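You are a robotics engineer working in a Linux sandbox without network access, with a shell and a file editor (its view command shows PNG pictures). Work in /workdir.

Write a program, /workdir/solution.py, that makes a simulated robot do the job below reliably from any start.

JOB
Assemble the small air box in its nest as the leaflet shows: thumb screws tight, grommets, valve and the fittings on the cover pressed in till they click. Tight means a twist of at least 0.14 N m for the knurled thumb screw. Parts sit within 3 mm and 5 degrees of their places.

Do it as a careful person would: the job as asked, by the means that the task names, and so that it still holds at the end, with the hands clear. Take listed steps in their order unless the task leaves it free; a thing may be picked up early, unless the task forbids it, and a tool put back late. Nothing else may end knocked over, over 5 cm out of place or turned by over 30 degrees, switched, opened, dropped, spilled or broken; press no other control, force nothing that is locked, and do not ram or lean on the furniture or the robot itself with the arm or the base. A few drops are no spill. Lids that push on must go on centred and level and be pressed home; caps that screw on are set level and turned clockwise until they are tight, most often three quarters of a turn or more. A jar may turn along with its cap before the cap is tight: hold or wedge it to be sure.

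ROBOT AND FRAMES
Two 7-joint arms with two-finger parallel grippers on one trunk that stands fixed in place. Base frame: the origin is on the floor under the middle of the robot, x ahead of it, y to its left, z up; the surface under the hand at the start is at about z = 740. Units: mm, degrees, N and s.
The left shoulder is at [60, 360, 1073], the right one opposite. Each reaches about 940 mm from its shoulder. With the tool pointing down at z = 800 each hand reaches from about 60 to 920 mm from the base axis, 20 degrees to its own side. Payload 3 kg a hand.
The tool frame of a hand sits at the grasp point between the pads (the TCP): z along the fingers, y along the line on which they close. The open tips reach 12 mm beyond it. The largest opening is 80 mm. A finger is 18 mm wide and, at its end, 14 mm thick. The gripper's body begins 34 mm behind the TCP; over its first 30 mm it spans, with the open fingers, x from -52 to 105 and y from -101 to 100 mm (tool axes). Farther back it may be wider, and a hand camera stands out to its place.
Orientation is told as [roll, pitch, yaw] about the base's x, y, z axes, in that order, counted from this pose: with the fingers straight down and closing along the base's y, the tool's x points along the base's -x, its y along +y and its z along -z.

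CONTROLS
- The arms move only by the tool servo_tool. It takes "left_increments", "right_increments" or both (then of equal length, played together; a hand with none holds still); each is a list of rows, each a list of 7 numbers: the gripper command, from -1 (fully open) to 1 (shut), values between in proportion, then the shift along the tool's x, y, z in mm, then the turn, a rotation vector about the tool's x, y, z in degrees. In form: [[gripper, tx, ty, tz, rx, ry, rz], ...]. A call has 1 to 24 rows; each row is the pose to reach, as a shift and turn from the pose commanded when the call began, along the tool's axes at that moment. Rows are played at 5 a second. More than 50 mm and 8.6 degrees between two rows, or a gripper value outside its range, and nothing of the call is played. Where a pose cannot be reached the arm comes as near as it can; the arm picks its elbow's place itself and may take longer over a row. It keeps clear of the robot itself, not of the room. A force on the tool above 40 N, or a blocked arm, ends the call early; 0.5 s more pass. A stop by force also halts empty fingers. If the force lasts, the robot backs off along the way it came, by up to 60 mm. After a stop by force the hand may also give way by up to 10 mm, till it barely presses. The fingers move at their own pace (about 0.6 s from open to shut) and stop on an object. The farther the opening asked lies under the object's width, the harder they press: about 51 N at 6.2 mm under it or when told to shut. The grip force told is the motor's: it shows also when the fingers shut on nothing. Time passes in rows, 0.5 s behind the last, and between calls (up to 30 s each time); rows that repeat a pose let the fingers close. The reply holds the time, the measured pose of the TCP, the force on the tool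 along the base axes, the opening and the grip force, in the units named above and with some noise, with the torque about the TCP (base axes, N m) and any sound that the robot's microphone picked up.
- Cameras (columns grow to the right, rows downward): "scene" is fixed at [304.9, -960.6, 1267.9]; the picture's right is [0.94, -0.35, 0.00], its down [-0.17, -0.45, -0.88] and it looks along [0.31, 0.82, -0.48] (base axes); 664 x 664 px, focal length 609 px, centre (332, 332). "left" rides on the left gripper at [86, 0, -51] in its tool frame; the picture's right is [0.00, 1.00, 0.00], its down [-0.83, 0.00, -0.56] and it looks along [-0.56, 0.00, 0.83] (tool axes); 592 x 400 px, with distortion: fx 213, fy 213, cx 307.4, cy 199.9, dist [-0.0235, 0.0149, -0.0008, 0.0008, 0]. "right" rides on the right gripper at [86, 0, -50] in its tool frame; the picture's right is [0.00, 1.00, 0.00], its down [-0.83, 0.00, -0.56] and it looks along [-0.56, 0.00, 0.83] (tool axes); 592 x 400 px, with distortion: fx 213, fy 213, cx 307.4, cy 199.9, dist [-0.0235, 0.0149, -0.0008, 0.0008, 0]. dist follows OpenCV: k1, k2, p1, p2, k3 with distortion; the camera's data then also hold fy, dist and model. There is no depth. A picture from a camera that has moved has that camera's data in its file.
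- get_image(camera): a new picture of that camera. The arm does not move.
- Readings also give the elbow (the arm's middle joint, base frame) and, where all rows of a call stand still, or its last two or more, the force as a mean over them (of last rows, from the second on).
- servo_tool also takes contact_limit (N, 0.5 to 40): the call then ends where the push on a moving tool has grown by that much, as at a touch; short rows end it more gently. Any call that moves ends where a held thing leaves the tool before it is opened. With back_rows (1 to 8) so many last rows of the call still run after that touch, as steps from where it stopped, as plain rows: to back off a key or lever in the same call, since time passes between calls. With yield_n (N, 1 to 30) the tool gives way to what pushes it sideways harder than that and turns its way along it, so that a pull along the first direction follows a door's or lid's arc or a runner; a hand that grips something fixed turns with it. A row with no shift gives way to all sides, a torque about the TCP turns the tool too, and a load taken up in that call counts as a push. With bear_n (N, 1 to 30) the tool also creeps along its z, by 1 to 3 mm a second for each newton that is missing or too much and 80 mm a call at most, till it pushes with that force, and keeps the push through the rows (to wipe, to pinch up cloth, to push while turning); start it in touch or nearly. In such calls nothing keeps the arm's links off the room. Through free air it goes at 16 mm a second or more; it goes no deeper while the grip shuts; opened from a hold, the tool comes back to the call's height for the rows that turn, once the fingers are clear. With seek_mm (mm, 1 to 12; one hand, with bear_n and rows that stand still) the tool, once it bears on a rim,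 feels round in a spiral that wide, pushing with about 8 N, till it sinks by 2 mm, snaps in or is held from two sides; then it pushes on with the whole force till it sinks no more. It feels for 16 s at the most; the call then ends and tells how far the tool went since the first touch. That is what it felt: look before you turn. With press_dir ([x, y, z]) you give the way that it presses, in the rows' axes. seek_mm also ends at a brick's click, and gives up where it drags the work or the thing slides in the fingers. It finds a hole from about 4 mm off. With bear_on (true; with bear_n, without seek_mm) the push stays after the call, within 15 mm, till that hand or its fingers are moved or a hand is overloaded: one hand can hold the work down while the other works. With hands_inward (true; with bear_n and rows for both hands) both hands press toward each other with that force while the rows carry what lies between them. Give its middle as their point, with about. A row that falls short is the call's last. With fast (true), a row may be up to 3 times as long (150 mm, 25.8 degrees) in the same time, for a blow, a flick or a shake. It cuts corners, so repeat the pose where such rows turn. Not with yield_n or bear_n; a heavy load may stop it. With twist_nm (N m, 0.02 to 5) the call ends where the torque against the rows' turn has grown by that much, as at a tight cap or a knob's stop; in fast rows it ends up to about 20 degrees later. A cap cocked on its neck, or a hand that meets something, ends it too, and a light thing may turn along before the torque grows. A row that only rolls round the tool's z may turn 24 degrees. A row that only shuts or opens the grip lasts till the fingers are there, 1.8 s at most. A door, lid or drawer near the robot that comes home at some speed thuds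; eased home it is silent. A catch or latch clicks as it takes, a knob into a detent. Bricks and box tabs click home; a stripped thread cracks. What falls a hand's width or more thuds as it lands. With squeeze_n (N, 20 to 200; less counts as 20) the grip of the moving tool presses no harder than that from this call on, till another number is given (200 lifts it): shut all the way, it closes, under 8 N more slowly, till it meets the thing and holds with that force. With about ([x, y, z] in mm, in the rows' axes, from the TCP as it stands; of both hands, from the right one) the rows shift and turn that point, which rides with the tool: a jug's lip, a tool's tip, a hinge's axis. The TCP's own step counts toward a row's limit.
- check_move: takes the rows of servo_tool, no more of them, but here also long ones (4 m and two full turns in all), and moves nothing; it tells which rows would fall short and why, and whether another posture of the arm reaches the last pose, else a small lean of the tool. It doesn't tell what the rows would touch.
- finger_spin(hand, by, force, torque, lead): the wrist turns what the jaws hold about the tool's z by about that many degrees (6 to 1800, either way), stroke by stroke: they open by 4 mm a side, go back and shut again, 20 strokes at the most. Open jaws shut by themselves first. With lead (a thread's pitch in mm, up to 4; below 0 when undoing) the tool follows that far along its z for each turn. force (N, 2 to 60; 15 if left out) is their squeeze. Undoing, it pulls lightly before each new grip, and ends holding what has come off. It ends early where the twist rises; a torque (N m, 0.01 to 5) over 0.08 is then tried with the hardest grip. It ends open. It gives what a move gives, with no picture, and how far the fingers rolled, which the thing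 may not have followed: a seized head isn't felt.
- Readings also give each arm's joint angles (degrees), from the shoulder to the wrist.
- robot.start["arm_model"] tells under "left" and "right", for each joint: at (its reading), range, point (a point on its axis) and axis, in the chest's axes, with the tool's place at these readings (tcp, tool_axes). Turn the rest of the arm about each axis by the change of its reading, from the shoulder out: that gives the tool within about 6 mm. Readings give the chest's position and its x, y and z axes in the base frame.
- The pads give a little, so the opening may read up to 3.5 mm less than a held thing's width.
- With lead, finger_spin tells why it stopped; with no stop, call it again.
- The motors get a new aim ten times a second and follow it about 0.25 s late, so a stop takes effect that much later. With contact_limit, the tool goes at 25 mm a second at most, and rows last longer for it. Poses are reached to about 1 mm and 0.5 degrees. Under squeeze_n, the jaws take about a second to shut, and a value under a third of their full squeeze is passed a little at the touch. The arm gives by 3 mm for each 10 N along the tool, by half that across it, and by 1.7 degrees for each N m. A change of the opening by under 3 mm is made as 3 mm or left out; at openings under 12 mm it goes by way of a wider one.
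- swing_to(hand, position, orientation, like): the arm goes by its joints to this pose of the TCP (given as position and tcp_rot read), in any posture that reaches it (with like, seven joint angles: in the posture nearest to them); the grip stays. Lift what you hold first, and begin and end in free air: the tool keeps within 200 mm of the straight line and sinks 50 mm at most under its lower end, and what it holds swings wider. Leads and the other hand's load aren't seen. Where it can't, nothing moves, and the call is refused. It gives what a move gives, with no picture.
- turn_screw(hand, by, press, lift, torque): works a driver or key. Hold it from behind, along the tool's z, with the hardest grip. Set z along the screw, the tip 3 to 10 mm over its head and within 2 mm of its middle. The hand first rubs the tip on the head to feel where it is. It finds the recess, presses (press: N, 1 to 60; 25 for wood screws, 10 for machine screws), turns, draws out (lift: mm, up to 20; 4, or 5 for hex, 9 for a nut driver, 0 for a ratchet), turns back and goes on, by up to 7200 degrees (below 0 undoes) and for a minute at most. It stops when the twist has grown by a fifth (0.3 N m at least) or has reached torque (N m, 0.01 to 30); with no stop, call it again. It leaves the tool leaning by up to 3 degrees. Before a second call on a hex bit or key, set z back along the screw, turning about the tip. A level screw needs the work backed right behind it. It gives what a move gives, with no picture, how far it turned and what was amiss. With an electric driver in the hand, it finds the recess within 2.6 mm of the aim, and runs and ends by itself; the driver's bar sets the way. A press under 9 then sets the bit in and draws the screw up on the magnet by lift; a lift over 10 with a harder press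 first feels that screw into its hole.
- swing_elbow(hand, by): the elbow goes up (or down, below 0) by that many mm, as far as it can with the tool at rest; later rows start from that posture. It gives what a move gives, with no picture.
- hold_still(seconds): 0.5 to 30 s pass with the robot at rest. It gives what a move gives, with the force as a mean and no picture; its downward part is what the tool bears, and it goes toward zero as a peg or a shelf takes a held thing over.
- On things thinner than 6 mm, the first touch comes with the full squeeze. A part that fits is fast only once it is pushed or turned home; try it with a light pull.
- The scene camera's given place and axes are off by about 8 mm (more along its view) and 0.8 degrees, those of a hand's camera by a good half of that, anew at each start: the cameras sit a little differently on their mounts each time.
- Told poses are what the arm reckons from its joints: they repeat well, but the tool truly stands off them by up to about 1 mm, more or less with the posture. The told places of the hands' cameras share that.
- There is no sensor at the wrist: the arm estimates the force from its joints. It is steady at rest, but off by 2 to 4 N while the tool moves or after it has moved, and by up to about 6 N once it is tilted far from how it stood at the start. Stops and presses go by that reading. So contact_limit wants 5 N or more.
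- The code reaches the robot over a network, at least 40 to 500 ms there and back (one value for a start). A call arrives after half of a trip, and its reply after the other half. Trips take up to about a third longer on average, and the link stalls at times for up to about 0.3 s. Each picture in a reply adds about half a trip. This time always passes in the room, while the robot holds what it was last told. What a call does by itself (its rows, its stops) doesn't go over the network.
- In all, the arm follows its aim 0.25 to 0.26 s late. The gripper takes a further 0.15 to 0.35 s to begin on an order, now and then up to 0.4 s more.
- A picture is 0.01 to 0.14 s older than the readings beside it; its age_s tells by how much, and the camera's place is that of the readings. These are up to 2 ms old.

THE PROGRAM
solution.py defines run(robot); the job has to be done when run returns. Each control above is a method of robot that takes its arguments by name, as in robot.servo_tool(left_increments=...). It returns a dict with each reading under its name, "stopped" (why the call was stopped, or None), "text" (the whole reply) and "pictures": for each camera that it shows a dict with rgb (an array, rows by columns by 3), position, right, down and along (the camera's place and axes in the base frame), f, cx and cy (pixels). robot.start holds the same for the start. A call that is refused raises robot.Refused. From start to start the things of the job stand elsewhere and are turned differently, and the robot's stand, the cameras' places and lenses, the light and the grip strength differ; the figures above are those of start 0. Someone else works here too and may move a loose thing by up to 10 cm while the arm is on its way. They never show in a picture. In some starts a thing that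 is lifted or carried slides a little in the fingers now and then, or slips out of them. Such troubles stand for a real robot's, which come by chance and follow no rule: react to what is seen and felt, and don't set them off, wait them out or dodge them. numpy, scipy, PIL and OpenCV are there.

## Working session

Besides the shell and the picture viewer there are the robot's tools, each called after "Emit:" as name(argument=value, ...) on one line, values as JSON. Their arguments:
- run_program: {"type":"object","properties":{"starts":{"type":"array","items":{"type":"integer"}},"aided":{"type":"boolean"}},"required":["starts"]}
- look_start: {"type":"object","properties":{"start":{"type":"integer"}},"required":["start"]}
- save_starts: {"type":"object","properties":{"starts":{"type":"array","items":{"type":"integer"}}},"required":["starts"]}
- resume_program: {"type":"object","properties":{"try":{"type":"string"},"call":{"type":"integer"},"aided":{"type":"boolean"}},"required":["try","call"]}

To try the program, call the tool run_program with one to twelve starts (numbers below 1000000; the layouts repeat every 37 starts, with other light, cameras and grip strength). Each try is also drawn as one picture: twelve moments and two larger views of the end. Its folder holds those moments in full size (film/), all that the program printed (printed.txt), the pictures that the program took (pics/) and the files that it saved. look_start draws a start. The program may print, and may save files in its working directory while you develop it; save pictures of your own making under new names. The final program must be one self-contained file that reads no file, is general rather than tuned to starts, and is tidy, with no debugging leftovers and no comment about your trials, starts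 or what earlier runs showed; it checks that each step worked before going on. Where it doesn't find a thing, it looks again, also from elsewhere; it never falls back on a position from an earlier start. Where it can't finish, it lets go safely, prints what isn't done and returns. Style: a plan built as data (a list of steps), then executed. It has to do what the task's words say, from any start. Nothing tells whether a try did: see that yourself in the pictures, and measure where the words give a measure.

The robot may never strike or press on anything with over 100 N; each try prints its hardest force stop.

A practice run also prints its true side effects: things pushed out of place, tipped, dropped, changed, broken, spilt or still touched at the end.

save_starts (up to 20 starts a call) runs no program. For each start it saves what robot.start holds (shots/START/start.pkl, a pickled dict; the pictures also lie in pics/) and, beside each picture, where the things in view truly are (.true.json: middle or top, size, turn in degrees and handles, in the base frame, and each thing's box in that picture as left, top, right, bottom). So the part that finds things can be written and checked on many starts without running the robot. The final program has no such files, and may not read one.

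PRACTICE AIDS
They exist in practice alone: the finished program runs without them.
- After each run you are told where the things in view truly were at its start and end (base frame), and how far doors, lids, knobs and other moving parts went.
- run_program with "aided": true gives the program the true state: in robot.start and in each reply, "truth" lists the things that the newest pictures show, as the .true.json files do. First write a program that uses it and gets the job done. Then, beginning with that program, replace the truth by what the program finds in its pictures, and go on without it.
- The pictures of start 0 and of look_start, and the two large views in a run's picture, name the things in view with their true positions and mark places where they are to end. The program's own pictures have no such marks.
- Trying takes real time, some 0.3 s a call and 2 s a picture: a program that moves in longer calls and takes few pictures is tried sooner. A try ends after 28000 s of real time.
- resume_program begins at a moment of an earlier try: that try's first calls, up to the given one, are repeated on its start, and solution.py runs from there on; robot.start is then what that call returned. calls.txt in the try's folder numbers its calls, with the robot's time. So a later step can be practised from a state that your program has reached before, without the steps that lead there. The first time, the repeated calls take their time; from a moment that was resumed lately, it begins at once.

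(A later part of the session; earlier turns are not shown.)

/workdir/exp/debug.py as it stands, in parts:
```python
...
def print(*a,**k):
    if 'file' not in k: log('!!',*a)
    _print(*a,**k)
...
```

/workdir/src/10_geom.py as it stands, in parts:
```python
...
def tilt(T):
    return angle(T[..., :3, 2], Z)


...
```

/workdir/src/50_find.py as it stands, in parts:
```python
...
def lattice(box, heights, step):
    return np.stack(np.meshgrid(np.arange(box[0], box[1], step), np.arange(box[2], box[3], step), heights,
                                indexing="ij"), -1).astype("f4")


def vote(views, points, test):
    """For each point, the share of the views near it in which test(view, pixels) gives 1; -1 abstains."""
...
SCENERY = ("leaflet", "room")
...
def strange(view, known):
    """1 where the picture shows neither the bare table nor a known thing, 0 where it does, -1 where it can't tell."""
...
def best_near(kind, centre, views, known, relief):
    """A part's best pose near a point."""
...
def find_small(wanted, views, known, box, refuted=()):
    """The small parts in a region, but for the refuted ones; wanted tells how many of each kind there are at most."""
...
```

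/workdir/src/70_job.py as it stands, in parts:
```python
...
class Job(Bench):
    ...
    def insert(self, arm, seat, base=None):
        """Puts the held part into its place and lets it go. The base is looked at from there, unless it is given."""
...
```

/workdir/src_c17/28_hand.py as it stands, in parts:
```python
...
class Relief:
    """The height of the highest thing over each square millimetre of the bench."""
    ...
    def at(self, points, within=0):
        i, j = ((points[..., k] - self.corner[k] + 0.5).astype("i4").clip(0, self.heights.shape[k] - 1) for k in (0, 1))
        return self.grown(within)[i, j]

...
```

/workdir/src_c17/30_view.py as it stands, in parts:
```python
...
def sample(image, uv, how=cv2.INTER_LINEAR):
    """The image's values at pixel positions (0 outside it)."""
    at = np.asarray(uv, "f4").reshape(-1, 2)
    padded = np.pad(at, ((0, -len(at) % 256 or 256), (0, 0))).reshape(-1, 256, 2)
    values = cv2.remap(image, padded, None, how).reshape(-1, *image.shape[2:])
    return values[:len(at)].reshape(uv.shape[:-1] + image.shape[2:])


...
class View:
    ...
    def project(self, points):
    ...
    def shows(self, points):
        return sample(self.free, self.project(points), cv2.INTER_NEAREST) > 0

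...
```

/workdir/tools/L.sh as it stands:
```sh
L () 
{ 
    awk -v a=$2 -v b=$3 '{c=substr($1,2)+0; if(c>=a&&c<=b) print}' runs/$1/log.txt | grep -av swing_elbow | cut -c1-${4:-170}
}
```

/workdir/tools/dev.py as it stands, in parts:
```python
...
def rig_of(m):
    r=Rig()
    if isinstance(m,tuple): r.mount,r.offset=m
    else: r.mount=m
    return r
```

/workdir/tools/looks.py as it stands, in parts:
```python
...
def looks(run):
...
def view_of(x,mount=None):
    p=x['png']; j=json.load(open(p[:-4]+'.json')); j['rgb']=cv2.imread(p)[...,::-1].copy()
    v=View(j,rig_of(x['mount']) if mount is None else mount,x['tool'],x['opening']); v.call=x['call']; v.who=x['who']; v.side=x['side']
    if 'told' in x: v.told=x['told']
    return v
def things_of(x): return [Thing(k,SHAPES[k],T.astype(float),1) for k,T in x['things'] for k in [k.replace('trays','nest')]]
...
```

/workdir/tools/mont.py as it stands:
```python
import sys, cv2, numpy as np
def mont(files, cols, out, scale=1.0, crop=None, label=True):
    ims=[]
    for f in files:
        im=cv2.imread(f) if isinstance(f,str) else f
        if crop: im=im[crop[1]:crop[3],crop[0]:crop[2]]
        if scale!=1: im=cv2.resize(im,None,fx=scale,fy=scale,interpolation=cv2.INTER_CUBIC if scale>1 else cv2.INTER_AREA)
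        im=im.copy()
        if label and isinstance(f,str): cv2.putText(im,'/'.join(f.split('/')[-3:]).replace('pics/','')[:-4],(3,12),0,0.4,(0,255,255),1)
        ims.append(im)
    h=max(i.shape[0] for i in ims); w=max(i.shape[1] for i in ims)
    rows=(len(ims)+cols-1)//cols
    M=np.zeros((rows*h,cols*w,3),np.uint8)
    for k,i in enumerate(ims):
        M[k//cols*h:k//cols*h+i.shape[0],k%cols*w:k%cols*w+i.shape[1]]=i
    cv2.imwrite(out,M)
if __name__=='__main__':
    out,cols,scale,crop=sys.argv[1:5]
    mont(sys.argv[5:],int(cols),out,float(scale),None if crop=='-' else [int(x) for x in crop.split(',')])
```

```bash
cd /workdir && cat src/50_find.py; . tools/L.sh; L 074_start168 0 100 300 | cut -c1-600
```

```text
# ------------------------------------------------------------- finding things

# A colour: red, green and blue as shares of the largest, their tolerance, and the range of the largest.
COLOURS = {
    "blue": ((0.36, 0.54, 1), 0.27, 0.0, 2.0),
    "black": ((1, 1, 1), 0.3, 0.0, 0.68),
    "orange": ((1, 0.5, 0.3), 0.22, 0.2, 2.0),
    "red": ((1, 0.33, 0.28), 0.24, 0.15, 2.0),
    "yellow": ((1, 0.78, 0.36), 0.27, 0.15, 2.0),
    "green": ((0.35, 1, 0.5), 0.38, 0.1, 2.0),
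    "rubber": ((0.95, 0.95, 1), 0.3, 0.0, 0.72),
    "grey": ((0.93, 0.95, 1), 0.36, 0.0, 2.0),
}
BENCH = (260, 1040, -680, 680)      # where things may lie: the least and greatest x and y


def has_colour(colours, name):
    hue, tolerance, darkest, lightest = COLOURS[name]
    r, g, b = np.moveaxis(colours, -1, 0)
    value = np.maximum(np.maximum(r, g), b)
    miss = sum(((channel + 0.05) / (value + 0.05) - share) ** 2 for channel, share in zip((r, g, b), hue))
    return (miss < tolerance ** 2) & (value >= darkest) & (value <= lightest)


def lattice(box, heights, step):
    return np.stack(np.meshgrid(np.arange(box[0], box[1], step), np.arange(box[2], box[3], step), heights,
                                indexing="ij"), -1).astype("f4")


def vote(views, points, test):
    """For each point, the share of the views near it in which test(view, pixels) gives 1; -1 abstains."""
    shape, points = points.shape[:-1], points.reshape(-1, 3)
    yes, asked = np.zeros(len(points)), np.full(len(points), 0.25)
    for view in views:
        distance = np.linalg.norm(points - view.eye.astype("f4"), axis=1)
        i = np.flatnonzero(distance < 380)
        uv = view.project(points[i])
        shown = sample(view.free, uv, cv2.INTER_NEAREST) > 0
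        i, answers = i[shown], test(view, uv[shown])
        yes[i] += (answers > 0) * (200 / distance[i]) ** 2
        asked[i] += (answers >= 0) * (200 / distance[i]) ** 2
    return (yes / asked).reshape(shape)


def peaks(values, size, least):
    """The indices of the local maxima, the highest first."""
    at = np.argwhere((values == ndimage.maximum_filter(values, size)) & (values > least))
    return at[np.argsort(-values[tuple(at.T)])]


def nearest_views(thing, views, count=6, others=()):
    """The views that show a thing best."""
    def worth(view):
        points = skin[view.shows(skin)]
        for other in others:
            points = points[~other.hides(points, view.eye)]
        return (len(points) / len(skin)) ** 0.5 / np.linalg.norm(view.eye - thing.middle)

    skin = thing.skin[::len(thing.shape.skin) // 40]
    worths = {view: worth(view) for view in views if np.linalg.norm(view.eye - thing.middle) < 420}
    return [v for v in sorted(worths, key=worths.get, reverse=True)[:count] if worths[v] > 0.3 * max(worths.values())]


def views_by(thing, views):
    return [view for view in views if np.linalg.norm(thing.skin[::9] - view.eye, axis=1).min() < 270]


LARGE = {"housing": ("black", 50), "cover": ("black", 10), "grid": ("black", 5), "filter": ("orange", 20)}


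def flat_guesses(kind, views, box=BENCH, step=3.5):
    """Poses at which a large thing, flat on the table, would cover a patch of its colour."""
    colour, height = LARGE[kind]
    shape, points = SHAPES[kind], lattice(box, [TABLE + height], step)
    seen = vote(views, points, lambda view, uv: has_colour(view.colours(uv), colour))[..., 0].astype("f4")
    half, yaws, match = int(shape.radius / step) + 5, np.arange(0, 180, 4.0), []
    for yaw in yaws:
        cells = np.round(shape.skin[shape.skin_colours == ""] @ turn(Z, yaw).T / step).astype(int) + half
        inside = np.zeros((2 * half + 1,) * 2, "u1")
        inside[cells[:, 0], cells[:, 1]] = 1
        around = cv2.dilate(inside, np.ones((7, 7), "u1")) - inside
        match.append(cv2.filter2D(seen, -1, inside / inside.sum() - around / around.sum(), borderType=cv2.BORDER_CONSTANT))
    return [flat(*points[i, j, 0, :2], TABLE, yaws[np.argmax([m[i, j] for m in match])] + flip)
            for i, j in peaks(np.max(match, 0), 21, 0.05)[:4] for flip in (0, 180)]


def find_large(kind, views, others):
    guesses = [Thing(kind, SHAPES[kind], pose) for pose in flat_guesses(kind, views)
               if all(np.linalg.norm((t.middle - pose[:3, 3])[:2]) > 80 for t in others if t.kind in LARGE)]
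    return max((fit(t, nearest_views(t, views, 4), others, (9, 7, 5, 4, 3, 2), RESTING) for t in guesses),
               key=lambda t: t.score, default=None)


def find_station(views):
    """The housing, and its nest with the trays. The cameras' mounts are corrected on them."""
    def blue_behind(pose):
        return vote(views, place(pose, trays), lambda v, uv: has_colour(v.colours(uv), "blue")).mean()

    trays = SHAPES["nest"].skin[SHAPES["nest"].skin_colours == "blue"][::9]
    pose = max(flat_guesses("housing", views), key=blue_behind, default=np.eye(4))
    station = [Thing(kind, SHAPES[kind], pose) for kind in ("housing", "nest")]
    if blue_behind(pose) < 0.2:
        return station
    calibrate(station, views_by(station[1], views))
    return [Thing(t.kind, t.shape, t.pose, fit(t, nearest_views(t, views, 8), station, (2, 1.5), RESTING).score) for t in station]


def find_leaflet(views, station):
    """The leaflet, which stands behind the trays."""
    guess = Thing("leaflet", SHAPES["leaflet"], station @ flat(0, 240, 0))
    near = [v for v in views if np.linalg.norm(v.eye - place(guess.pose, 40 * Z)) < 330]
    near = sorted(near, key=lambda v: -len(seen_edges(guess, v)[0]))[:6]
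    return max((fit(guess.at(guess.pose @ flat(x, y, 0)), near, (), (8, 6, 4, 3, 2, 1.5), RESTING)
                for x in range(-28, 29, 7) for y in range(-12, 13, 6)), key=lambda t: t.score)


SCENERY = ("leaflet", "room")
SMALL = {"cap": "red", "valve": "red", "bung": "yellow", "bush": "yellow", "elbow": "green", "straightener": "grey",
         "grommet": "rubber", "screw": "grey", "baffle": "grey", "sensor": "grey"}
LIKELY, CLEAR = 0.3, 0.37       # the scores at which a part is worth a close look, and at which that look bears it out
SURE = {"grommet": 0.58, "screw": 0.42}     # those at which no better one is sought, if not 0.5
BEVELLED = {"sensor": 1.2}                  # what makes up for edges that don't show well
NOT_ROUND = ("baffle", "elbow", "sensor")
# The tilts at which a part rests on its side, if not only at 90.
LYING = {"screw": (75, 90), "bush": (80, 90), "grommet": (67, 90), "bung": (62, 98), "baffle": (72, 90),
         "cap": (109,), "straightener": (90, 137)}


def covered(view, things, colour=None):
    """Where the things' pieces (those of one colour, if given) lie in the picture."""
    mask = np.zeros(view.rgb.shape[:2], "u1")
    for thing in things:
        for piece in (p for p in thing.shape.solids if colour is None or (p.colour or "") == colour):
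            points = place(thing.pose, piece.wire)
            ahead = (points - view.eye) @ view.pose[:3, 2] > 5
            if ahead.any():
                cv2.fillConvexPoly(mask, cv2.convexHull(np.round(view.project(points[ahead])).astype("i4")), 1)
    return mask


def strange(view, known):
    """1 where the picture shows neither the bare table nor a known thing, 0 where it does, -1 where it can't tell."""
    def morph(mask, how, size):
        return cv2.morphologyEx(mask.astype("u1"), how, cv2.getStructuringElement(cv2.MORPH_ELLIPSE, (size, size))) > 0

    colours, edges = view.colours(), view.edges()
    black = morph(covered(view, [t for t in known if t.kind in ("housing", "cover")]), cv2.MORPH_ERODE, 9)
    blue, bright = has_colour(colours, "blue"), ~has_colour(colours, "grey") | black & (colours.max(2) > 0.82)
    trays = covered(view, [t for t in known if t.kind == "nest"], "blue")
    plain = covered(view, [t for t in known if t.kind not in (*SMALL, "filter")], "")
    rest = covered(view, [t for t in known if t.kind in (*SMALL, "filter")]) | covered(view, known, "card")
    sharp = (np.hypot(edges[..., 0], edges[..., 1]) > 0.035) & ~morph(trays | plain | rest, cv2.MORPH_DILATE, 9)
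    dark = has_colour(colours, "rubber") & morph(sharp, cv2.MORPH_DILATE, 11)
    odd = np.where(trays, ~blue, bright | dark | morph(sharp, cv2.MORPH_CLOSE, 11))
    odd = morph(odd & ~(blue & morph(trays, cv2.MORPH_DILATE, 7)), cv2.MORPH_OPEN, 5)
    hidden = morph(plain, cv2.MORPH_DILATE, 3) & ~(bright & odd) | morph(rest, cv2.MORPH_DILATE, 5)
    return np.where(hidden, -1, odd).astype("i2")


def spots(kind, points, weights):
    """The middles of the places where the weights gather, the fullest first."""
    reach, weights = min(SHAPES[kind].radius, 40), weights.copy()
    cells = ((points[:, :2] - points[:, :2].min(0, initial=1e9)) / 3 + 0.5).astype(int)
    while weights.sum() > 1:
        mass = np.zeros(cells.max(0) + 1, "f4")
        np.maximum.at(mass, tuple(cells.T), weights)
        mass = cv2.GaussianBlur(mass, (0, 0), reach / 9, borderType=cv2.BORDER_CONSTANT)[tuple(cells.T)]
        if mass.max() < 0.04:
            return
        middle = points[np.argmax(mass)]
        share = weights * (1 - np.sum((points - middle)[:, :2] ** 2, 1) / reach ** 2).clip(1e-9)
        yield share @ points / share.sum()
        weights[np.linalg.norm((points - middle)[:, :2], axis=1) < 0.7 * reach] = 0


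def sphere(count):
    k = np.arange(count) + 0.5
    return turn(Z, 137.508 * k) @ turn(Y, np.degrees(np.arccos(1 - 2 * k / count)))


@functools.cache
def turns_of(kind):
    """Ways in which a part may lie, the upright one first, and the weights of its edges as seen from all round."""
    shape, yaws = SHAPES[kind], turn(Z, np.arange(0, 360, 6 if kind == "baffle" else 22.5))
    if kind == "baffle":
        turns = np.concatenate([yaws[:30], *(yaws @ turn(Y, a) for a in LYING[kind]),
                                *(yaws @ turn(X, slant) @ turn(Y, a) for slant in (11, 25) for a in (-75, 0, 75))])
    elif kind in NOT_ROUND:
        turns = np.concatenate([yaws, (sphere(44)[:, None] @ yaws).reshape(-1, 3, 3)])
    else:
        tilts = LYING.get(kind, (90,)) + (10, 20) * (kind in ("cap", "straightener"))
        turns = np.concatenate([[np.eye(3), turn(Y, 180)], sphere(70), *(turn(Z, np.arange(0, 360, 12)) @ turn(Y, a) for a in tilts)])
    eyes = sphere(200)[:, :, 2]
    weights = np.zeros((len(eyes), len(shape.points)), "f4")
    for row, eye in zip(weights, eyes):
        i, silhouette = shape.outline(shape.middle + 200 * eye)
        row[i] = shape.lengths[i] * np.where(silhouette, 1.0, 0.6)
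    return turns, eyes, weights


def guesses_near(kind, centre, floor, views):
    """Poses near a point, between the table and a floor, that put a part's edges on the views' edges; the best first."""
    shape, (turns, eyes, table) = SHAPES[kind], turns_of(kind)
    wide, middle = 3 * round(min(0.45 * shape.radius, 18) / 3), shape.skin.mean(0)
    offsets = (shape.points - middle) @ np.swapaxes(turns, 1, 2)
    tangents = shape.tangents @ np.swapaxes(turns, 1, 2)
    bottom = floor - 21 if floor > TABLE + 21 else TABLE - 2
    shifts = lattice((-wide, wide + 1) * 2, np.arange(bottom + 5, floor + max(30, 0.65 * shape.radius), 3) - centre[2], 3).reshape(-1, 3)
    lowest = centre[2] + shifts[:, 2] + offsets[..., 2].min(1)[:, None]
    possible = (lowest > bottom) & (lowest < floor + 3)
    shifts, possible = shifts[possible.any(0)], possible[:, possible.any(0)]
    hits, total = np.zeros(possible.shape, "f4"), np.full((len(turns), 1), 15.0)
    for view in views:
        weights = table[np.argmax((view.eye - centre) @ turns @ eyes.T, axis=1)]
        h, i = np.nonzero(weights)
        uv = view.project(centre + offsets[h, i])
        along = view.project(centre + offsets[h, i] + 0.1 * tangents[h, i]) - uv
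        slant = np.round(np.arctan2(along[:, 0], -along[:, 1]) * 8 / np.pi).astype(int) % 8
        moves = np.round(view.project(centre + shifts) - view.project(centre)).astype(int)
        low, high = np.floor(uv.min(0)) + moves.min(0), np.ceil(uv.max(0)) + moves.max(0) + 1
        if (high - low).max() > 500:
            continue
        contrast = view.edges(np.dstack(np.meshgrid(*map(np.arange, low, high))))
        size = np.hypot(contrast[..., :1], contrast[..., 1:])
        contrast = cv2.GaussianBlur(contrast * size / (size ** 2 + FAINT ** 2), (0, 0), 0.9)
        strength = contrast @ np.array([(np.cos(a), np.sin(a)) for a in np.arange(8) * np.pi / 4], "f4").T
        strides = 8 * np.array([1, strength.shape[1]])
        cells, cell = np.unique(np.round(uv - low).astype(int) @ strides + slant, return_inverse=True)
        moves, move = np.unique(moves @ strides, return_inverse=True)
        template = sparse.csr_matrix((weights[h, i], (h, cell)), (len(turns), len(cells)))
        strength = np.maximum(strength, 0.5 * strength)
        hits += np.hstack([template @ strength.take(cells[:, None] + moves[k:k + 32]) for k in range(0, len(moves), 32)])[:, move]
        total += weights.sum(1, keepdims=True)
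    merits, guesses = possible * hits / total, []
    worth = merits.max(1) * total[:, 0] ** 0.2
    while len(guesses) < 5 and worth.max() > 0:
        h = np.argmax(worth * (turns[:, 2, 2] > 0.999) if not guesses else worth)
        guesses.append(Thing(kind, shape, frame(centre + shifts[np.argmax(merits[h])] - turns[h] @ middle, turns[h]), merits[h].max()))
        worth[(angle(turns[:, :, 2], turns[h, :, 2]) < 25) & ((kind not in NOT_ROUND) | (angle(turns[:, :, 0], turns[h, :, 0]) < 25))] = 0
    return [t for t in guesses if t.score > max(0.7 * merits.max(), 0.1)]


def guesses_in_holes(kind, centre, others):
    """The part standing in a hole near a point, as deep as it goes."""
    shape = SHAPES[kind]
    for other, hole in ((t, h) for t in others if t.kind == "nest" for h in t.shape.holes):
        at = hole.high.mean(0)
        if np.linalg.norm((place(other.pose, at) - centre)[:2]) < 0.5 * shape.radius + 5:
            for yaw in (0, 90, 180, 270) if kind in NOT_ROUND else (0,):
                poses = (flat(*at[:2], z, yaw) for z in np.arange(2, at[2] - 4))
                for pose in itertools.islice((T for T in poses if not other.shape.blocks(place(T, shape.skin), 0.5).any()), 1):
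                    yield Thing(kind, shape, other.pose @ pose)


def judged(thing, views, others, relief):
    """The thing, its score lowered if little of it shows, if its colour is wrong, or if it couldn't lie so."""
    right = seen = 0
    for view in views:
        points, normals = thing.skin[::3], thing.shape.skin_normals[::3] @ thing.pose[:3, :3].T
        keep = (np.sum(normals * unit(view.eye - points), 1) > 0.3) & view.shows(points)
        for other in others:
            keep[keep] = ~other.hides(points[keep], view.eye)
        colours, own = view.colours(view.project(points[keep])), thing.shape.skin_colours[::3][keep]
        right += np.where(own == "blue", has_colour(colours, "blue"), has_colour(colours, SMALL[thing.kind])).sum()
        seen += keep.sum()
    core = place(thing.pose, thing.shape.skin - 1.7 * thing.shape.skin_normals)
    sunk = np.any([thing.skin[:, 2] < TABLE - 2.5] + [o.shape.blocks(place(inverse(o.pose), core), 0.3) for o in others], 0)
    gaps = thing.skin[:, 2] - relief.at(thing.skin, 2)
    afloat = max(gaps[side * thing.shape.skin[:, 1] > -8].min() for side in SIGNS)
    colour, shown = right / (seen + 1), seen / max(len(views), 1) / len(thing.shape.skin[::3])
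    thing.score *= min(1, colour / 0.65) * min(1, shown / 0.16) ** 0.5 * np.exp(-10 * max(sunk.mean() - 0.02, 0) - max(afloat - 3, 0) / 15)
    thing.score *= BEVELLED.get(thing.kind, 1)
    return thing


def at_rest(thing, views, others, relief):
    """The thing in a nearby pose in which it could rest on a level floor, if the views bear that out."""
    axis, found = thing.pose[:3, 2], [thing]
    for lean in (a for a in (0, 180, *LYING.get(thing.kind, [90])) if abs(a - tilt(thing.pose)) < 18):
        across = unit(np.cross(Z, axis + 1e-6 * X))
        rest = thing.at(twisted(thing.pose, turn(across, lean - tilt(thing.pose)), thing.middle))
        drop = np.min(rest.skin[:, 2] - relief.at(rest.skin))
        for aside in (0, -3, 3) if thing.kind in ("screw", "bush") and 0 < lean < 180 else (0,):
            guess = rest.at(shifted(rest.pose, aside * across - drop * Z * (abs(drop) < 4)))
            found.append(judged(fit(guess, views, others, (3, 2, 2, 1.5), RESTING if abs(drop) < 4 else LEVEL),
                                views, others, relief))
    return max(found, key=lambda t: t.score * (0.83 if t is thing else 1))


def best_near(kind, centre, views, known, relief):
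    """A part's best pose near a point."""
    probe = Thing(kind, SHAPES[kind], frame(centre - SHAPES[kind].middle + 6 * Z))
    others = [t for t in known if np.linalg.norm(t.middle - centre) < t.shape.radius + 50]
    views = nearest_views(probe, views, 6, others)
    guesses = guesses_near(kind, centre, min(relief.at(centre, 12), centre[2] + 8), views[:4])
    found = [fit(t, views, others, (4, 3, 2, 1.5)) for t in guesses] \
        + [fit(t, views, others, (2, 1.5), LEVEL) for t in guesses_in_holes(kind, centre, others)]
    best = max((judged(t, views, others, relief) for t in found), key=lambda t: t.score, default=probe)
    return at_rest(best, views, others, relief) if best.score > 0.2 else best


def find_small(wanted, views, known, box, refuted=()):
    """The small parts in a region, but for the refuted ones; wanted tells how many of each kind there are at most."""
    def mark(view, uv):
        return sample(marks[view], uv, cv2.INTER_NEAREST)

    def coloured(view, uv):
        return np.where(mark(view, uv) > 0, has_colour(view.colours(uv), SMALL[kind]), mark(view, uv))

    relief, points = Relief(known), lattice(box, [7, 13, 20, 45], 3.0)
    points[..., 2] += relief.at(points) * (1, 1, 1, 0) + (0, 0, 0, TABLE)      # the last is for parts that stand up
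    points = points[(points[..., 2] > relief.at(points)) & (Relief(t for t in known if t.kind in SCENERY).at(points) == TABLE)]
    marks, found = {view: strange(view, known) for view in views}, []
    points = points[vote(views, points, mark) > 0.3]
    for kind in (k for k in wanted if wanted[k]):
        tries = wanted[kind] + (8 if kind in ("sensor", "baffle", "elbow") else 20)
        guesses, best = [], []
        weights = vote(views, points, coloured) ** 3 * np.where(points[:, 2] == TABLE + 45, {"screw": 3, "baffle": 1}.get(kind, 0), 1)
        for centre in itertools.islice(spots(kind, points, weights), tries):
            guesses.append(best_near(kind, centre, views, known + found, relief))
            best = []
            for thing in sorted(guesses, key=lambda t: -t.score):
                taken = found + best + [t for t in refuted if t.kind == kind and thing.score < max(t.score + 0.08, 0.48)]
                if thing.score > LIKELY and all(np.linalg.norm(t.middle - thing.middle) > 11 for t in taken):
                    best.append(thing)
            if sum(t.score > SURE.get(kind, 0.5) for t in best) >= wanted[kind]:
                break
        for thing in best[:wanted[kind]]:
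            found.append(thing)
            points = points[thing.shape.depth(place(inverse(thing.pose), points)) < -7]
    return found

[0 0s] STEP 0 survey  try 1 cpu 1
[9 10s]   look over [ 267.  937. -588.  502.]
[99 127s]   stock(44 views): cover[ 452.8 -369.3  768.8] t0 s0.63 grid[699.6 307.3 744.5] t0 s0.51 filter[443.6 336.  758. ] t0 s0.68 cap[ 767.1 -321.3  765.4] t0 s0.68 valve[774.6 175.9 749. ] t0 s0.50 bung[ 616.2 -206.7  750.5] t0 s0.64 bush[825.3 264.  752.5] t0 s0.63 bush[ 683.3 -157.2  745.8] t
[99 127s] leaflet [(array([  0.8, 237.7,   0. ]), np.float64(0.72))] mounts (array([3.1, 0.2, 2.5]), array([ 0.2, -0.2,  0.5]), array([-0.3,  0.4,  0.4])) (array([-0.7,  4.6,  0.1]), array([-0. ,  0.5, -0.4]), array([ 0.3, -0.4, -0.4]))
[100 158s] STEP 1 fit_part grommet try 1 cpu 47
```

```bash
cd /workdir && grep -a "sensor" runs/074_start168/log.txt | cut -c1-900 | head -20; cat tools/looks.py | head -80
```

```text
[99 127s]   stock(44 views): cover[ 452.8 -369.3  768.8] t0 s0.63 grid[699.6 307.3 744.5] t0 s0.51 filter[443.6 336.  758. ] t0 s0.68 cap[ 767.1 -321.3  765.4] t0 s0.68 valve[774.6 175.9 749. ] t0 s0.50 bung[ 616.2 -206.7  750.5] t0 s0.64 bush[825.3 264.  752.5] t0 s0.63 bush[ 683.3 -157.2  745.8] t80 s0.51 bush[ 871.2 -237.8  752.5] t0 s0.50 elbow[ 645.7 -525.8  748.3] t90 s0.49 straightener[ 560.3 -183.9  753. ] t0 s0.67 grommet[772.8 309.4 749. ] t0 s0.66 grommet[673.8 161.2 749. ] t0 s0.66 grommet[715.5 239.3 750. ] t90 s0.55 screw[748.   24.3 765.1] t0 s0.62 screw[390.7 124.9 750.6] t90 s0.54 screw[715.8 168.5 750.7] t90 s0.49 screw[ 615.9 -162.4  750.6] t90 s0.46 baffle[ 697.2 -231.6  752.7] t0 s0.62 | missing ['sensor']
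[1250 1935s]   stock(8 views): grommet[555.  -43.6 852.3] t0 s0.35 bush[ 504.6 -195.1  745.8] t80 s0.53 sensor[631.7 -24.2 761.9] t29 s0.32 | missing []
[1285 2002s]   measured sensor[631.8 -29.7 761.3] t0 s0.29 local [29.9 71.9 21.3] moved 5.5 29 (was s0.32)
[1285 2002s]   stock(8 views): grommet[480.   58.4 769.3] t90 s0.33 sensor[486.2  -0.5 762.1] t17 s0.47 | missing []
[1338 2106s]   measured sensor[482.2  13.6 761.4] t36 s0.36 local [-13.5 -77.7  21.4] moved 14.7 53 (was s0.47)
[1338 2106s]   stock(8 views): sensor[485.6  76.8 855.2] t23 s0.32 | missing ['grommet']
from dev import *
import json
def looks(run):
    d=sorted(glob.glob(f'/workdir/runs/{run}*'))[0]; out=[]
    with open(d+'/looks.pkl','rb') as f:
        while True:
            try: x=pickle.load(f)
            except EOFError: break
            x['dir']=d; out.append(x)
    P=sorted((p for p in glob.glob(d+'/pics/*.png') if re.search(r'/\d+_(left|right).png',p) and '/000_' not in p),key=lambda p:int(p.split('/')[-1].split('_')[0]))
    for x,p in zip(out,P[max(len(P)-len(out),0):] if len(P)>len(out)+1 else P): x['png']=p
    return out
def view_of(x,mount=None):
    p=x['png']; j=json.load(open(p[:-4]+'.json')); j['rgb']=cv2.imread(p)[...,::-1].copy()
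    v=View(j,rig_of(x['mount']) if mount is None else mount,x['tool'],x['opening']); v.call=x['call']; v.who=x['who']; v.side=x['side']
    if 'told' in x: v.told=x['told']
    return v
def things_of(x): return [Thing(k,SHAPES[k],T.astype(float),1) for k,T in x['things'] for k in [k.replace('trays','nest')]]
def held_of(x): return x['held'] and Thing(x['held'][0],SHAPES[x['held'][0]],shifted(x['tool'],rig_of(x['mount']).offset)@x['held'][1])
def dT(T):
    R=T[:3,:3]; l=angle(R[:,2],-Z); return f"{'u' if R[2,0]>0 else 'd'}{l:.0f}"+(f"r{abs(angle(R[:,1],Z)-90):.0f}" if abs(R[2,1])>.1 else '')+f"y{heading(T@frame(R=DOWN)):.0f}"
def dway(r): return r and ' > '.join(f'{"LR"[m.arm]}{"*"*m.start.pinched} w{m.width:.0f}/{m.opening:.0f} {dT(m.take)}-{dT(m.give)} t{tilt(m.end.thing.pose):.0f}{"H"*bool(m.end.seat)} ({m.effort:.1f}/{m.price:.1f})' for m in r)
def fake_job(start,things):
    j=Job(SimpleNamespace(start=start),Counter(s.seat.kind for s in PLAN if s.action is Job.fit_part)); j.things=things; return j
def job_at(run,call):
    x=[x for x in looks(run) if x['call']<=call][-1]; return fake_job(pickle.load(open(sorted(glob.glob(x['dir']+'/state*.pkl'))[0],'rb'))['start'],things_of(x))
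def dsite(s):
    p=(s.prices+s.grasps[2]).min(0); out={}
    for k in np.argsort(p):
        if p[k]<np.inf: G=s.grasps[0][k]; out.setdefault((round(s.grasps[1][k]),round(np.degrees(np.arctan2(G[2,0],-G[2,2])))),round(p[k],1))
    return ' '.join(f'w{w}a{a}:{v}' for (w,a),v in sorted(out.items()))
```

```bash
cd /workdir && export OMP_NUM_THREADS=1 OPENBLAS_NUM_THREADS=1; cat > /tmp/t1.py <<'E'
import sys; sys.path.insert(0,'tools')
from looks import *
L=[x for x in looks('074_start168') if x['call']<=99]
V=[view_of(x,) for x in L]
p=np.array([765,-155,753.])
V=sorted([v for v in V if v.shows(p[None]).all()],key=lambda v:np.linalg.norm(v.eye-p))[:6]
out=[]
for v in V:
    u=v.project(p[None])[0].astype(int); im=cv2.copyMakeBorder(v.rgb[...,::-1],60,60,60,60,0)[u[1]:u[1]+120,u[0]:u[0]+120]
    out.append(cv2.resize(im,None,fx=3,fy=3,interpolation=cv2.INTER_CUBIC)); print(v.call,np.linalg.norm(v.eye-p))
cv2.imwrite('v/b.png',np.vstack([np.hstack(out[:3]),np.hstack(out[3:6])]))
E
python /tmp/t1.py
```

```text
33 248.46398293604165
5 263.7518482593071
11 280.4558809259267
7 324.6160720352871
53 341.5764880359763
47 344.2648592337145
```

View /workdir/v/b.png

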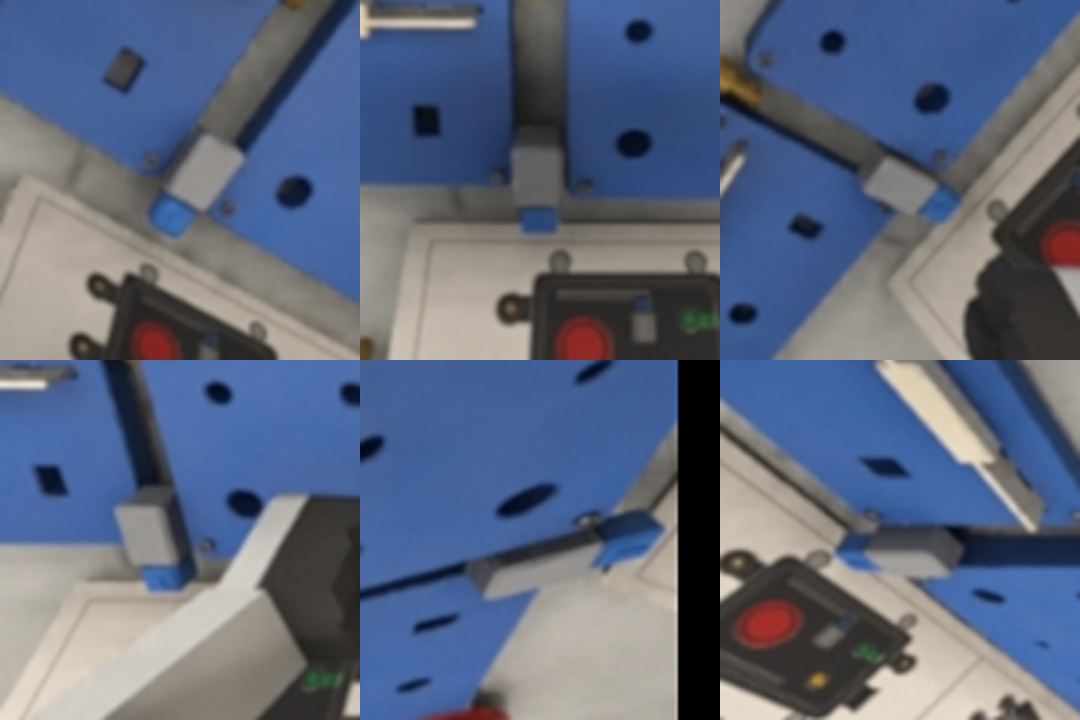

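```bash
cd /workdir && export OMP_NUM_THREADS=1 OPENBLAS_NUM_THREADS=1; cat tools/dev.py; cat tools/small.py; cat > /tmp/t1.py <<'E'
import sys; sys.path.insert(0,'tools')
from looks import *
A=looks('074_start168')
L=[x for x in A if x['call']<=99]
nx=[x for x in A if x['call']>99][0]
known=things_of(nx)
V=[view_of(x,rig_of([y for y in A if y['call']>99 and y['side']==x['side']][0]['mount'])) for x in L]
p=np.array([765,-155,753.])
rel=Relief(known)
t=best_near('sensor',p,V,known,rel); print(t.middle,tilt(t.pose),t.score, np.round(t.pose,2))
f=find_small({'sensor':1},V,known,(267,937,-588,502)); print([(x.middle,x.score) for x in f])
pts=lattice((740,790,-170,-140),[7,13,20],3.0); pts[...,2]+=rel.at(pts)
marks={v:strange(v,known) for v in V}
w=vote(V,pts,lambda v,uv:sample(marks[v],uv,cv2.INTER_NEAREST)); print(np.round(w.max(2),1)); print(np.round(pts[...,0,2]))
print(Relief(t for t in known if t.kind in SCENERY).at(pts[:,:,0]))
E
python /tmp/t1.py
```

```text
import sys,pickle,glob,time,re; sys.path.insert(0,'/workdir/tools')
from mont import mont
for _f in sorted(glob.glob('/workdir/'+__import__('os').environ.get('SRC','src')+'/[1-8]*.py')): exec(compile(open(_f).read(),_f,'exec'))
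np.set_printoptions(precision=2,suppress=True,linewidth=170)
def load_views(path,mounts=None):
    mounts=mounts or {'left':Rig(),'right':Rig()}; out=[]
    for d in pickle.load(open(path,'rb')):
        v=View(d,mounts[d['side']],frame(d['p'],d['Rt']),d['w']); v.tag=d['tag']; v.side=d['side']; v.raw=d; out.append(v)
    return out,mounts
def overlay(view,things,others=(),focus=None,size=300,pad=1.35,gain=1.0,s=None):
    t=focus or things[0]; uv=view.project(t.skin); uv=uv.clip([0,0],view.rgb.shape[1::-1]); c=(uv.min(0)+uv.max(0))/2; h=max(np.ptp(uv,axis=0).max()/2*pad,12)
    if s: c=np.array(view.rgb.shape[1::-1])/2; k=s; sz=(int(2*c[0]*s),int(2*c[1]*s))
    else: k=size/2/h; sz=(size,size)
    M=np.array([[k,0,sz[0]/2-k*c[0]],[0,k,sz[1]/2-k*c[1]]])
    im=cv2.warpAffine((255*(view.rgb[...,::-1]/255.)**(1/gain)).astype('u1'),M,sz,flags=cv2.INTER_CUBIC)
    for t in things:
        i,w=seen_edges(t,view,[o for o in list(others)+list(things) if o is not t])
        for p in view.project(place(t.pose,t.shape.points[i]))@M[:,:2].T+M[:,2]:
            cv2.circle(im,tuple(np.round(p*8).astype(int)),7,(255,0,255) if t.kind in('elbow',) else (0,255,0),-1,cv2.LINE_AA,3)
    return im
def near_views(t,views,k=8,dmax=260):
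    l=[(np.linalg.norm(v.eye-t.middle),n) for n,v in enumerate(views) if v.shows(t.skin[::7]).mean()>(0.8 if t.shape.radius<45 else 0.4)]
    return [views[n] for d,n in sorted(l)[:k] if d<dmax]
class D:
    def __init__(s,d): s.__dict__.update(d)
def refine(models,reaches=(4,3,3,2,2,1.5,1.5),mounts=(),pr=1.0,quiet=False):
    """models: list of (make,P,fixed,step,[(thing,views,stiff,others)]). Optimises dimensions, poses and (optionally) mounts."""
    from scipy.spatial import cKDTree
    for reach in reaches:
        prior=[]; blocks=[]
        for make,P,fixed,step,inst in models:
            keys=[k for k in P if k not in fixed]
            raw=lambda P:np.vstack([p.edges(step) for p in make(D(P)) if p.drawn])
            sh=Shape(make(D(P)),step); r0=raw(P); idx=cKDTree(r0[:,:12]).query(np.c_[sh.points,sh.tangents,sh.face1,sh.face2])[1]; dP=[]
            for k in keys:
                for e in (1e-5,-1e-5):
                    r=raw({**P,k:P[k]+e})
                    if len(r)==len(r0): break
                dP.append((r[idx,:3]-r0[idx,:3])/e if len(r)==len(r0) else 0*sh.points)
            dP=np.stack(dP,-1) if keys else np.zeros((len(idx),3,0))
            k0=len(prior); prior+=[pr]*len(keys); ii=[]
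            for t,vs,s,o in inst: t.shape=sh; ii.append(len(prior)); prior+=list(s)
            blocks.append((keys,dP,k0,ii))
        m0=len(prior); prior+=([.5]*3+[20.]*3)*len(mounts); prior=np.array(prior); rows=[]
        for (make,P,fixed,step,inst),(keys,dP,k0,ii) in zip(models,blocks):
            for (t,vs,_,oth),n in zip(inst,ii):
                for v in vs:
                    i,w=seen_edges(t,v,oth)
                    if len(i)<6: continue
                    pts,sl,off,st=match_edges(t,v,i,reach); J=np.zeros((len(i),len(prior)),'f4'); J[:,n:n+6]=motion_rows(pts,sl,t.middle)
                    J[:,k0:k0+len(keys)]=np.einsum('ni,nik->nk',sl@t.pose[:3,:3],dP[i])
                    for j,m in enumerate(mounts):
                        if v.mount is m: J[:,m0+6*j:m0+6*j+6]=-motion_rows(place(inverse(v.pose),pts),sl@v.pose[:3,:3],0)
                    rows.append((J,off,w*st))
        J,off,w=map(np.concatenate,zip(*rows)); x=robust_solve(J,off,w,max(.7*reach,1),prior)
        for (make,P,fixed,step,inst),(keys,dP,k0,ii) in zip(models,blocks):
            for (t,_,_,_),n in zip(inst,ii): t.pose=nudged(t.pose,x[n:n+6],t.middle)
            for k,d in zip(keys,x[k0:]): P[k]+=d
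        for j,m in enumerate(mounts): m[:]=m@nudged(np.eye(4),x[m0+6*j:m0+6*j+6],np.zeros(3))
    for make,P,fixed,step,inst in models:
        sh=Shape(make(D(P)),step)
        for t,vs,s,o in inst: t.shape=sh; t.score=fit(t,vs,o,(1.5,),s).score
        if quiet: continue
        print(inst[0][0].kind,' '.join(f'{k}={v:.1f}' for k,v in P.items()))
        for t,_,_,_ in inst: print('   ',t.pose[:3,3],'mid',t.middle,'yaw %.1f tilt %.1f score %.2f'%(heading(t.pose),tilt(t.pose),t.score))
    for m in mounts: print('mount',m[:3,3],rotvec(m[:3,:3]))
    print('median off %.2f'%np.median(abs(off[w>0.3])))
def mk(kind,make,P,pose,step=1.5): return Thing(kind,Shape(make(D(P)),step),pose)
def survey_path(s):
    return sorted(p[:-9]+'views.pkl' for p in glob.glob(f'/workdir/runs/*_start{s}/start.pkl'))[0]
def truth_of(V):
    out=[]
    for v in V:
        t=v.raw.get('truth') or []; t=t['things'] if isinstance(t,dict) else t
        for x in t:
            if not any(o['name']==x['name'] and np.linalg.norm(np.subtract(o['centre'],x['centre']))<4 for o in out): out.append(x)
    return out
def mosaic(V,z=740,s=0.6,box=(250,1080,-720,720)):
    xs=np.arange(box[1],box[0],-1/s); ys=np.arange(box[3],box[2],-1/s); P=np.stack([*np.meshgrid(xs,ys,indexing='ij'),np.full((len(xs),len(ys)),z)],-1)
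    im=np.zeros(P.shape,'u1'); best=np.full(P.shape[:2],1e9)
    for v in V:
        uv=v.project(P).astype('f4'); d=np.where((cv2.remap(v.free,uv,None,0)>0)&((P-v.eye)@v.pose[:3,2]>20),np.linalg.norm(P-v.eye,axis=-1),1e9); m=d<best; best[m]=d[m]; im[m]=cv2.remap(v.rgb,uv,None,1)[m][:,::-1]
    return im
def survey(s):
    M,W=pickle.load(open(f'/workdir/v/large{s}.pkl','rb')); V,M=load_views(survey_path(s),{k:rig_of(m) for k,m in M.items()})
    return V,M,[Thing(k,SHAPES[k],T,1) for k,T in W for k in [k.replace('trays','nest')]]

def rig_of(m):
    r=Rig()
    if isinstance(m,tuple): r.mount,r.offset=m
    else: r.mount=m
    return r
import sys,os; sys.path.insert(0,'/workdir/tools')
from dev import *
by=pickle.load(open('v/truth_all.pkl','rb')); TAG=os.environ.get('TAG','new')
KIND={'water baffle':'baffle','brass bush':'bush','flow straightener':'straightener','mounting grommet':'grommet','knurled thumb screw':'screw','drain valve':'valve','blanking bung':'bung','air temperature sensor':'sensor','breather elbow':'elbow'}
WANT={**{k:1 for k in SMALL},'grommet':3,'bush':3,'screw':4}
np.set_printoptions(precision=0)
for s in map(int,sys.argv[1:]):
    V,M,W=survey(s); W+=[Thing('room',SHAPES['room'],W[0].pose),find_leaflet(V,W[0].pose)]; t0=time.process_time()
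    H=W[0].pose[:3,3]; F=find_small(WANT,V,W,(H[0]-290,H[0]+380,H[1]-590,H[1]+500)); out=[]
    for n,k in KIND.items():
        for s2,t in by[n]:
            if s2!=s: continue
            c=[f for f in F if f.kind==k]; f=min(c,key=lambda f:np.linalg.norm(f.middle-t['centre']),default=None)
            d=np.linalg.norm(f.middle-t['centre']) if f else 99
            if d>8: out.append(f"MISS {k}{t['centre']}t{t['tilt']}")
            elif d>4 or abs(tilt(f.pose)-t['tilt'])>12: out.append(f"off {k}{t['centre']} d{d:.0f} t{tilt(f.pose):.0f}/{t['tilt']} {f.score:.2f}")
    for k in WANT:
        if sum(f.kind==k for f in F)<WANT[k]: out.append('short '+k)
    print(s,'%.0fs'%(time.process_time()-t0),'min %.2f mean %.3f'%(min(f.score for f in F),np.mean([f.score for f in F])),*[f'{f.kind}{place(inverse(W[0].pose),f.middle)}{f.score:.2f}' for f in F if f.score<.38],'|',' | '.join(out),flush=True)
    pickle.dump([(t.kind,t.pose,t.score) for t in F],open(f'v/small_{TAG}{s}.pkl','wb'))
[ 764.96 -155.33  753.25] 5.4306983992215405e-05 0.6949930119368913 [[   1.     -0.01   -0.    757.94]
 [   0.01    1.     -0.   -155.43]
 [   0.      0.      1.    741.2 ]
 [   0.      0.      0.      1.  ]]
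[]
[[0.1 0.2 0.1 0.4 0.5 0.5 0.5 0.7 0.1 0.4]
 [0.2 0.2 0.3 0.7 0.8 0.9 0.9 0.7 0.2 0.2]
 [0.1 0.3 0.6 0.9 0.9 0.8 0.9 0.9 0.4 0.3]
 [0.2 0.4 0.7 0.9 0.9 0.8 0.8 0.8 0.7 0.3]
 [0.3 0.4 0.6 0.9 0.9 0.7 0.7 0.6 0.3 0.2]
 [0.3 0.4 0.6 0.8 0.7 0.5 0.5 0.6 0.6 0.3]
 [0.3 0.4 0.6 0.7 0.5 0.4 0.5 0.4 0.5 0.3]
 [0.3 0.4 0.7 0.7 0.4 0.3 0.6 0.6 0.4 0.3]
 [0.4 0.4 0.7 0.6 0.5 0.2 0.5 0.4 0.4 0.5]
 [0.6 0.6 0.6 0.5 0.4 0.3 0.3 0.7 0.5 0.4]
 [0.6 0.6 0.4 0.4 0.4 0.6 0.5 0.5 0.6 0.5]
 [0.4 0.4 0.4 0.5 0.4 0.6 0.6 0.4 0.3 0.4]
 [0.3 0.2 0.4 0.4 0.5 0.6 0.6 0.6 0.5 0.2]
 [0.4 0.6 0.6 0.8 0.8 0.8 0.8 0.8 0.4 0.4]
 [0.4 0.4 0.5 0.8 0.8 0.8 0.8 0.8 0.3 0.3]
 [0.8 0.8 0.9 0.9 0.9 0.9 0.9 0.8 0.8 0.6]
 [0.8 0.9 0.9 0.9 0.9 0.9 0.9 0.9 0.8 0.6]]
[[759. 759. 747. 747. 747. 747. 747. 747. 747. 766.]
 [759. 759. 747. 747. 747. 747. 747. 747. 747. 766.]
 [759. 759. 747. 747. 747. 747. 747. 747. 747. 766.]
 [759. 759. 747. 747. 747. 747. 747. 747. 747. 766.]
 [759. 759. 747. 747. 747. 747. 747. 747. 747. 766.]
 [759. 759. 747. 747. 747. 747. 747. 747. 747. 766.]
 [759. 759. 747. 747. 747. 747. 747. 747. 747. 766.]
 [759. 759. 747. 747. 747. 747. 747. 747. 747. 766.]
 [759. 759. 747. 747. 747. 747. 747. 747. 747. 766.]
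 [759. 759. 747. 747. 747. 747. 747. 747. 747. 766.]
 [759. 759. 747. 747. 747. 747. 747. 747. 747. 766.]
 [747. 747. 747. 747. 747. 747. 747. 747. 747. 747.]
 [747. 747. 747. 747. 747. 747. 747. 747. 747. 747.]
 [747. 747. 747. 747. 747. 747. 747. 747. 747. 747.]
 [747. 747. 747. 747. 747. 747. 747. 747. 747. 747.]
 [747. 747. 747. 747. 747. 747. 747. 747. 747. 747.]
 [747. 747. 747. 747. 747. 747. 747. 747. 747. 747.]]
[[740. 740. 740. 740. 740. 740. 740. 740. 740. 740.]
 [740. 740. 740. 740. 740. 740. 740. 740. 740. 740.]
 [740. 740. 740. 740. 740. 740. 740. 740. 740. 740.]
 [740. 740. 740. 740. 740. 740. 740. 740. 740. 740.]
 [740. 740. 740. 740. 740. 740. 740. 740. 740. 740.]
 [740. 740. 740. 740. 740. 740. 740. 740. 740. 740.]
 [740. 740. 740. 740. 740. 740. 740. 740. 740. 740.]
 [740. 740. 740. 740. 740. 740. 740. 740. 740. 740.]
 [740. 740. 740. 740. 740. 740. 740. 740. 740. 740.]
 [740. 740. 740. 740. 740. 740. 740. 740. 740. 740.]
 [740. 740. 740. 740. 740. 740. 740. 740. 740. 740.]
 [740. 740. 740. 740. 740. 740. 740. 740. 740. 740.]
 [740. 740. 740. 740. 740. 740. 740. 740. 740. 740.]
 [740. 740. 740. 740. 740. 740. 740. 740. 740. 740.]
 [740. 740. 740. 740. 740. 740. 740. 740. 740. 740.]
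 [740. 740. 740. 740. 740. 740. 740. 740. 740. 740.]
 [740. 740. 740. 740. 740. 740. 740. 740. 740. 740.]]
```

```bash
cd /workdir && . tools/L.sh; grep -a "STEP\|!!\|heard" runs/074_start171/log.txt | cut -c1-200 | tail -22
```

```text
[545 863s] STEP 20 fit_part grid try 1 cpu 86
[602 959s] STEP 21 fit_part filter try 1 cpu 91
[649 1027s] STEP 22 fit_part cover try 1 cpu 95
[689 1082s] STEP 23 locate_base screw try 1 cpu 98
[696 1089s] STEP 24 fit_part screw try 1 cpu 98
[734 1141s] STEP 25 start_screw screw try 1 cpu 103
[761 1210s] STEP 26 locate_base screw try 1 cpu 103
[769 1220s] STEP 27 fit_part screw try 1 cpu 104
[803 1275s] STEP 28 start_screw screw try 1 cpu 107
[821 1313s] STEP 29 locate_base screw try 1 cpu 108
[830 1328s] STEP 30 fit_part screw try 1 cpu 108
[870 1388s]      heard thud, thud
[873 1389s]      heard thud, thud, thud
[873 1390s] STEP 31 start_screw screw try 1 cpu 112
[891 1427s] !! start screw (screw): a screw does not stand in its hole
[892 1427s] STEP 29 locate_base screw try 1 cpu 114
[898 1435s] STEP 30 fit_part screw try 1 cpu 114
[992 1604s] STEP 31 start_screw screw try 2 cpu 147
[1013 1648s] STEP 32 locate_base screw try 1 cpu 148
[1021 1662s] STEP 33 fit_part screw try 1 cpu 148
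[1665 2748s] !! fit part (screw): no screw is to be seen
[1668 2755s] !! FAILED at 33 t=2671 cpu=339 mem=346
```

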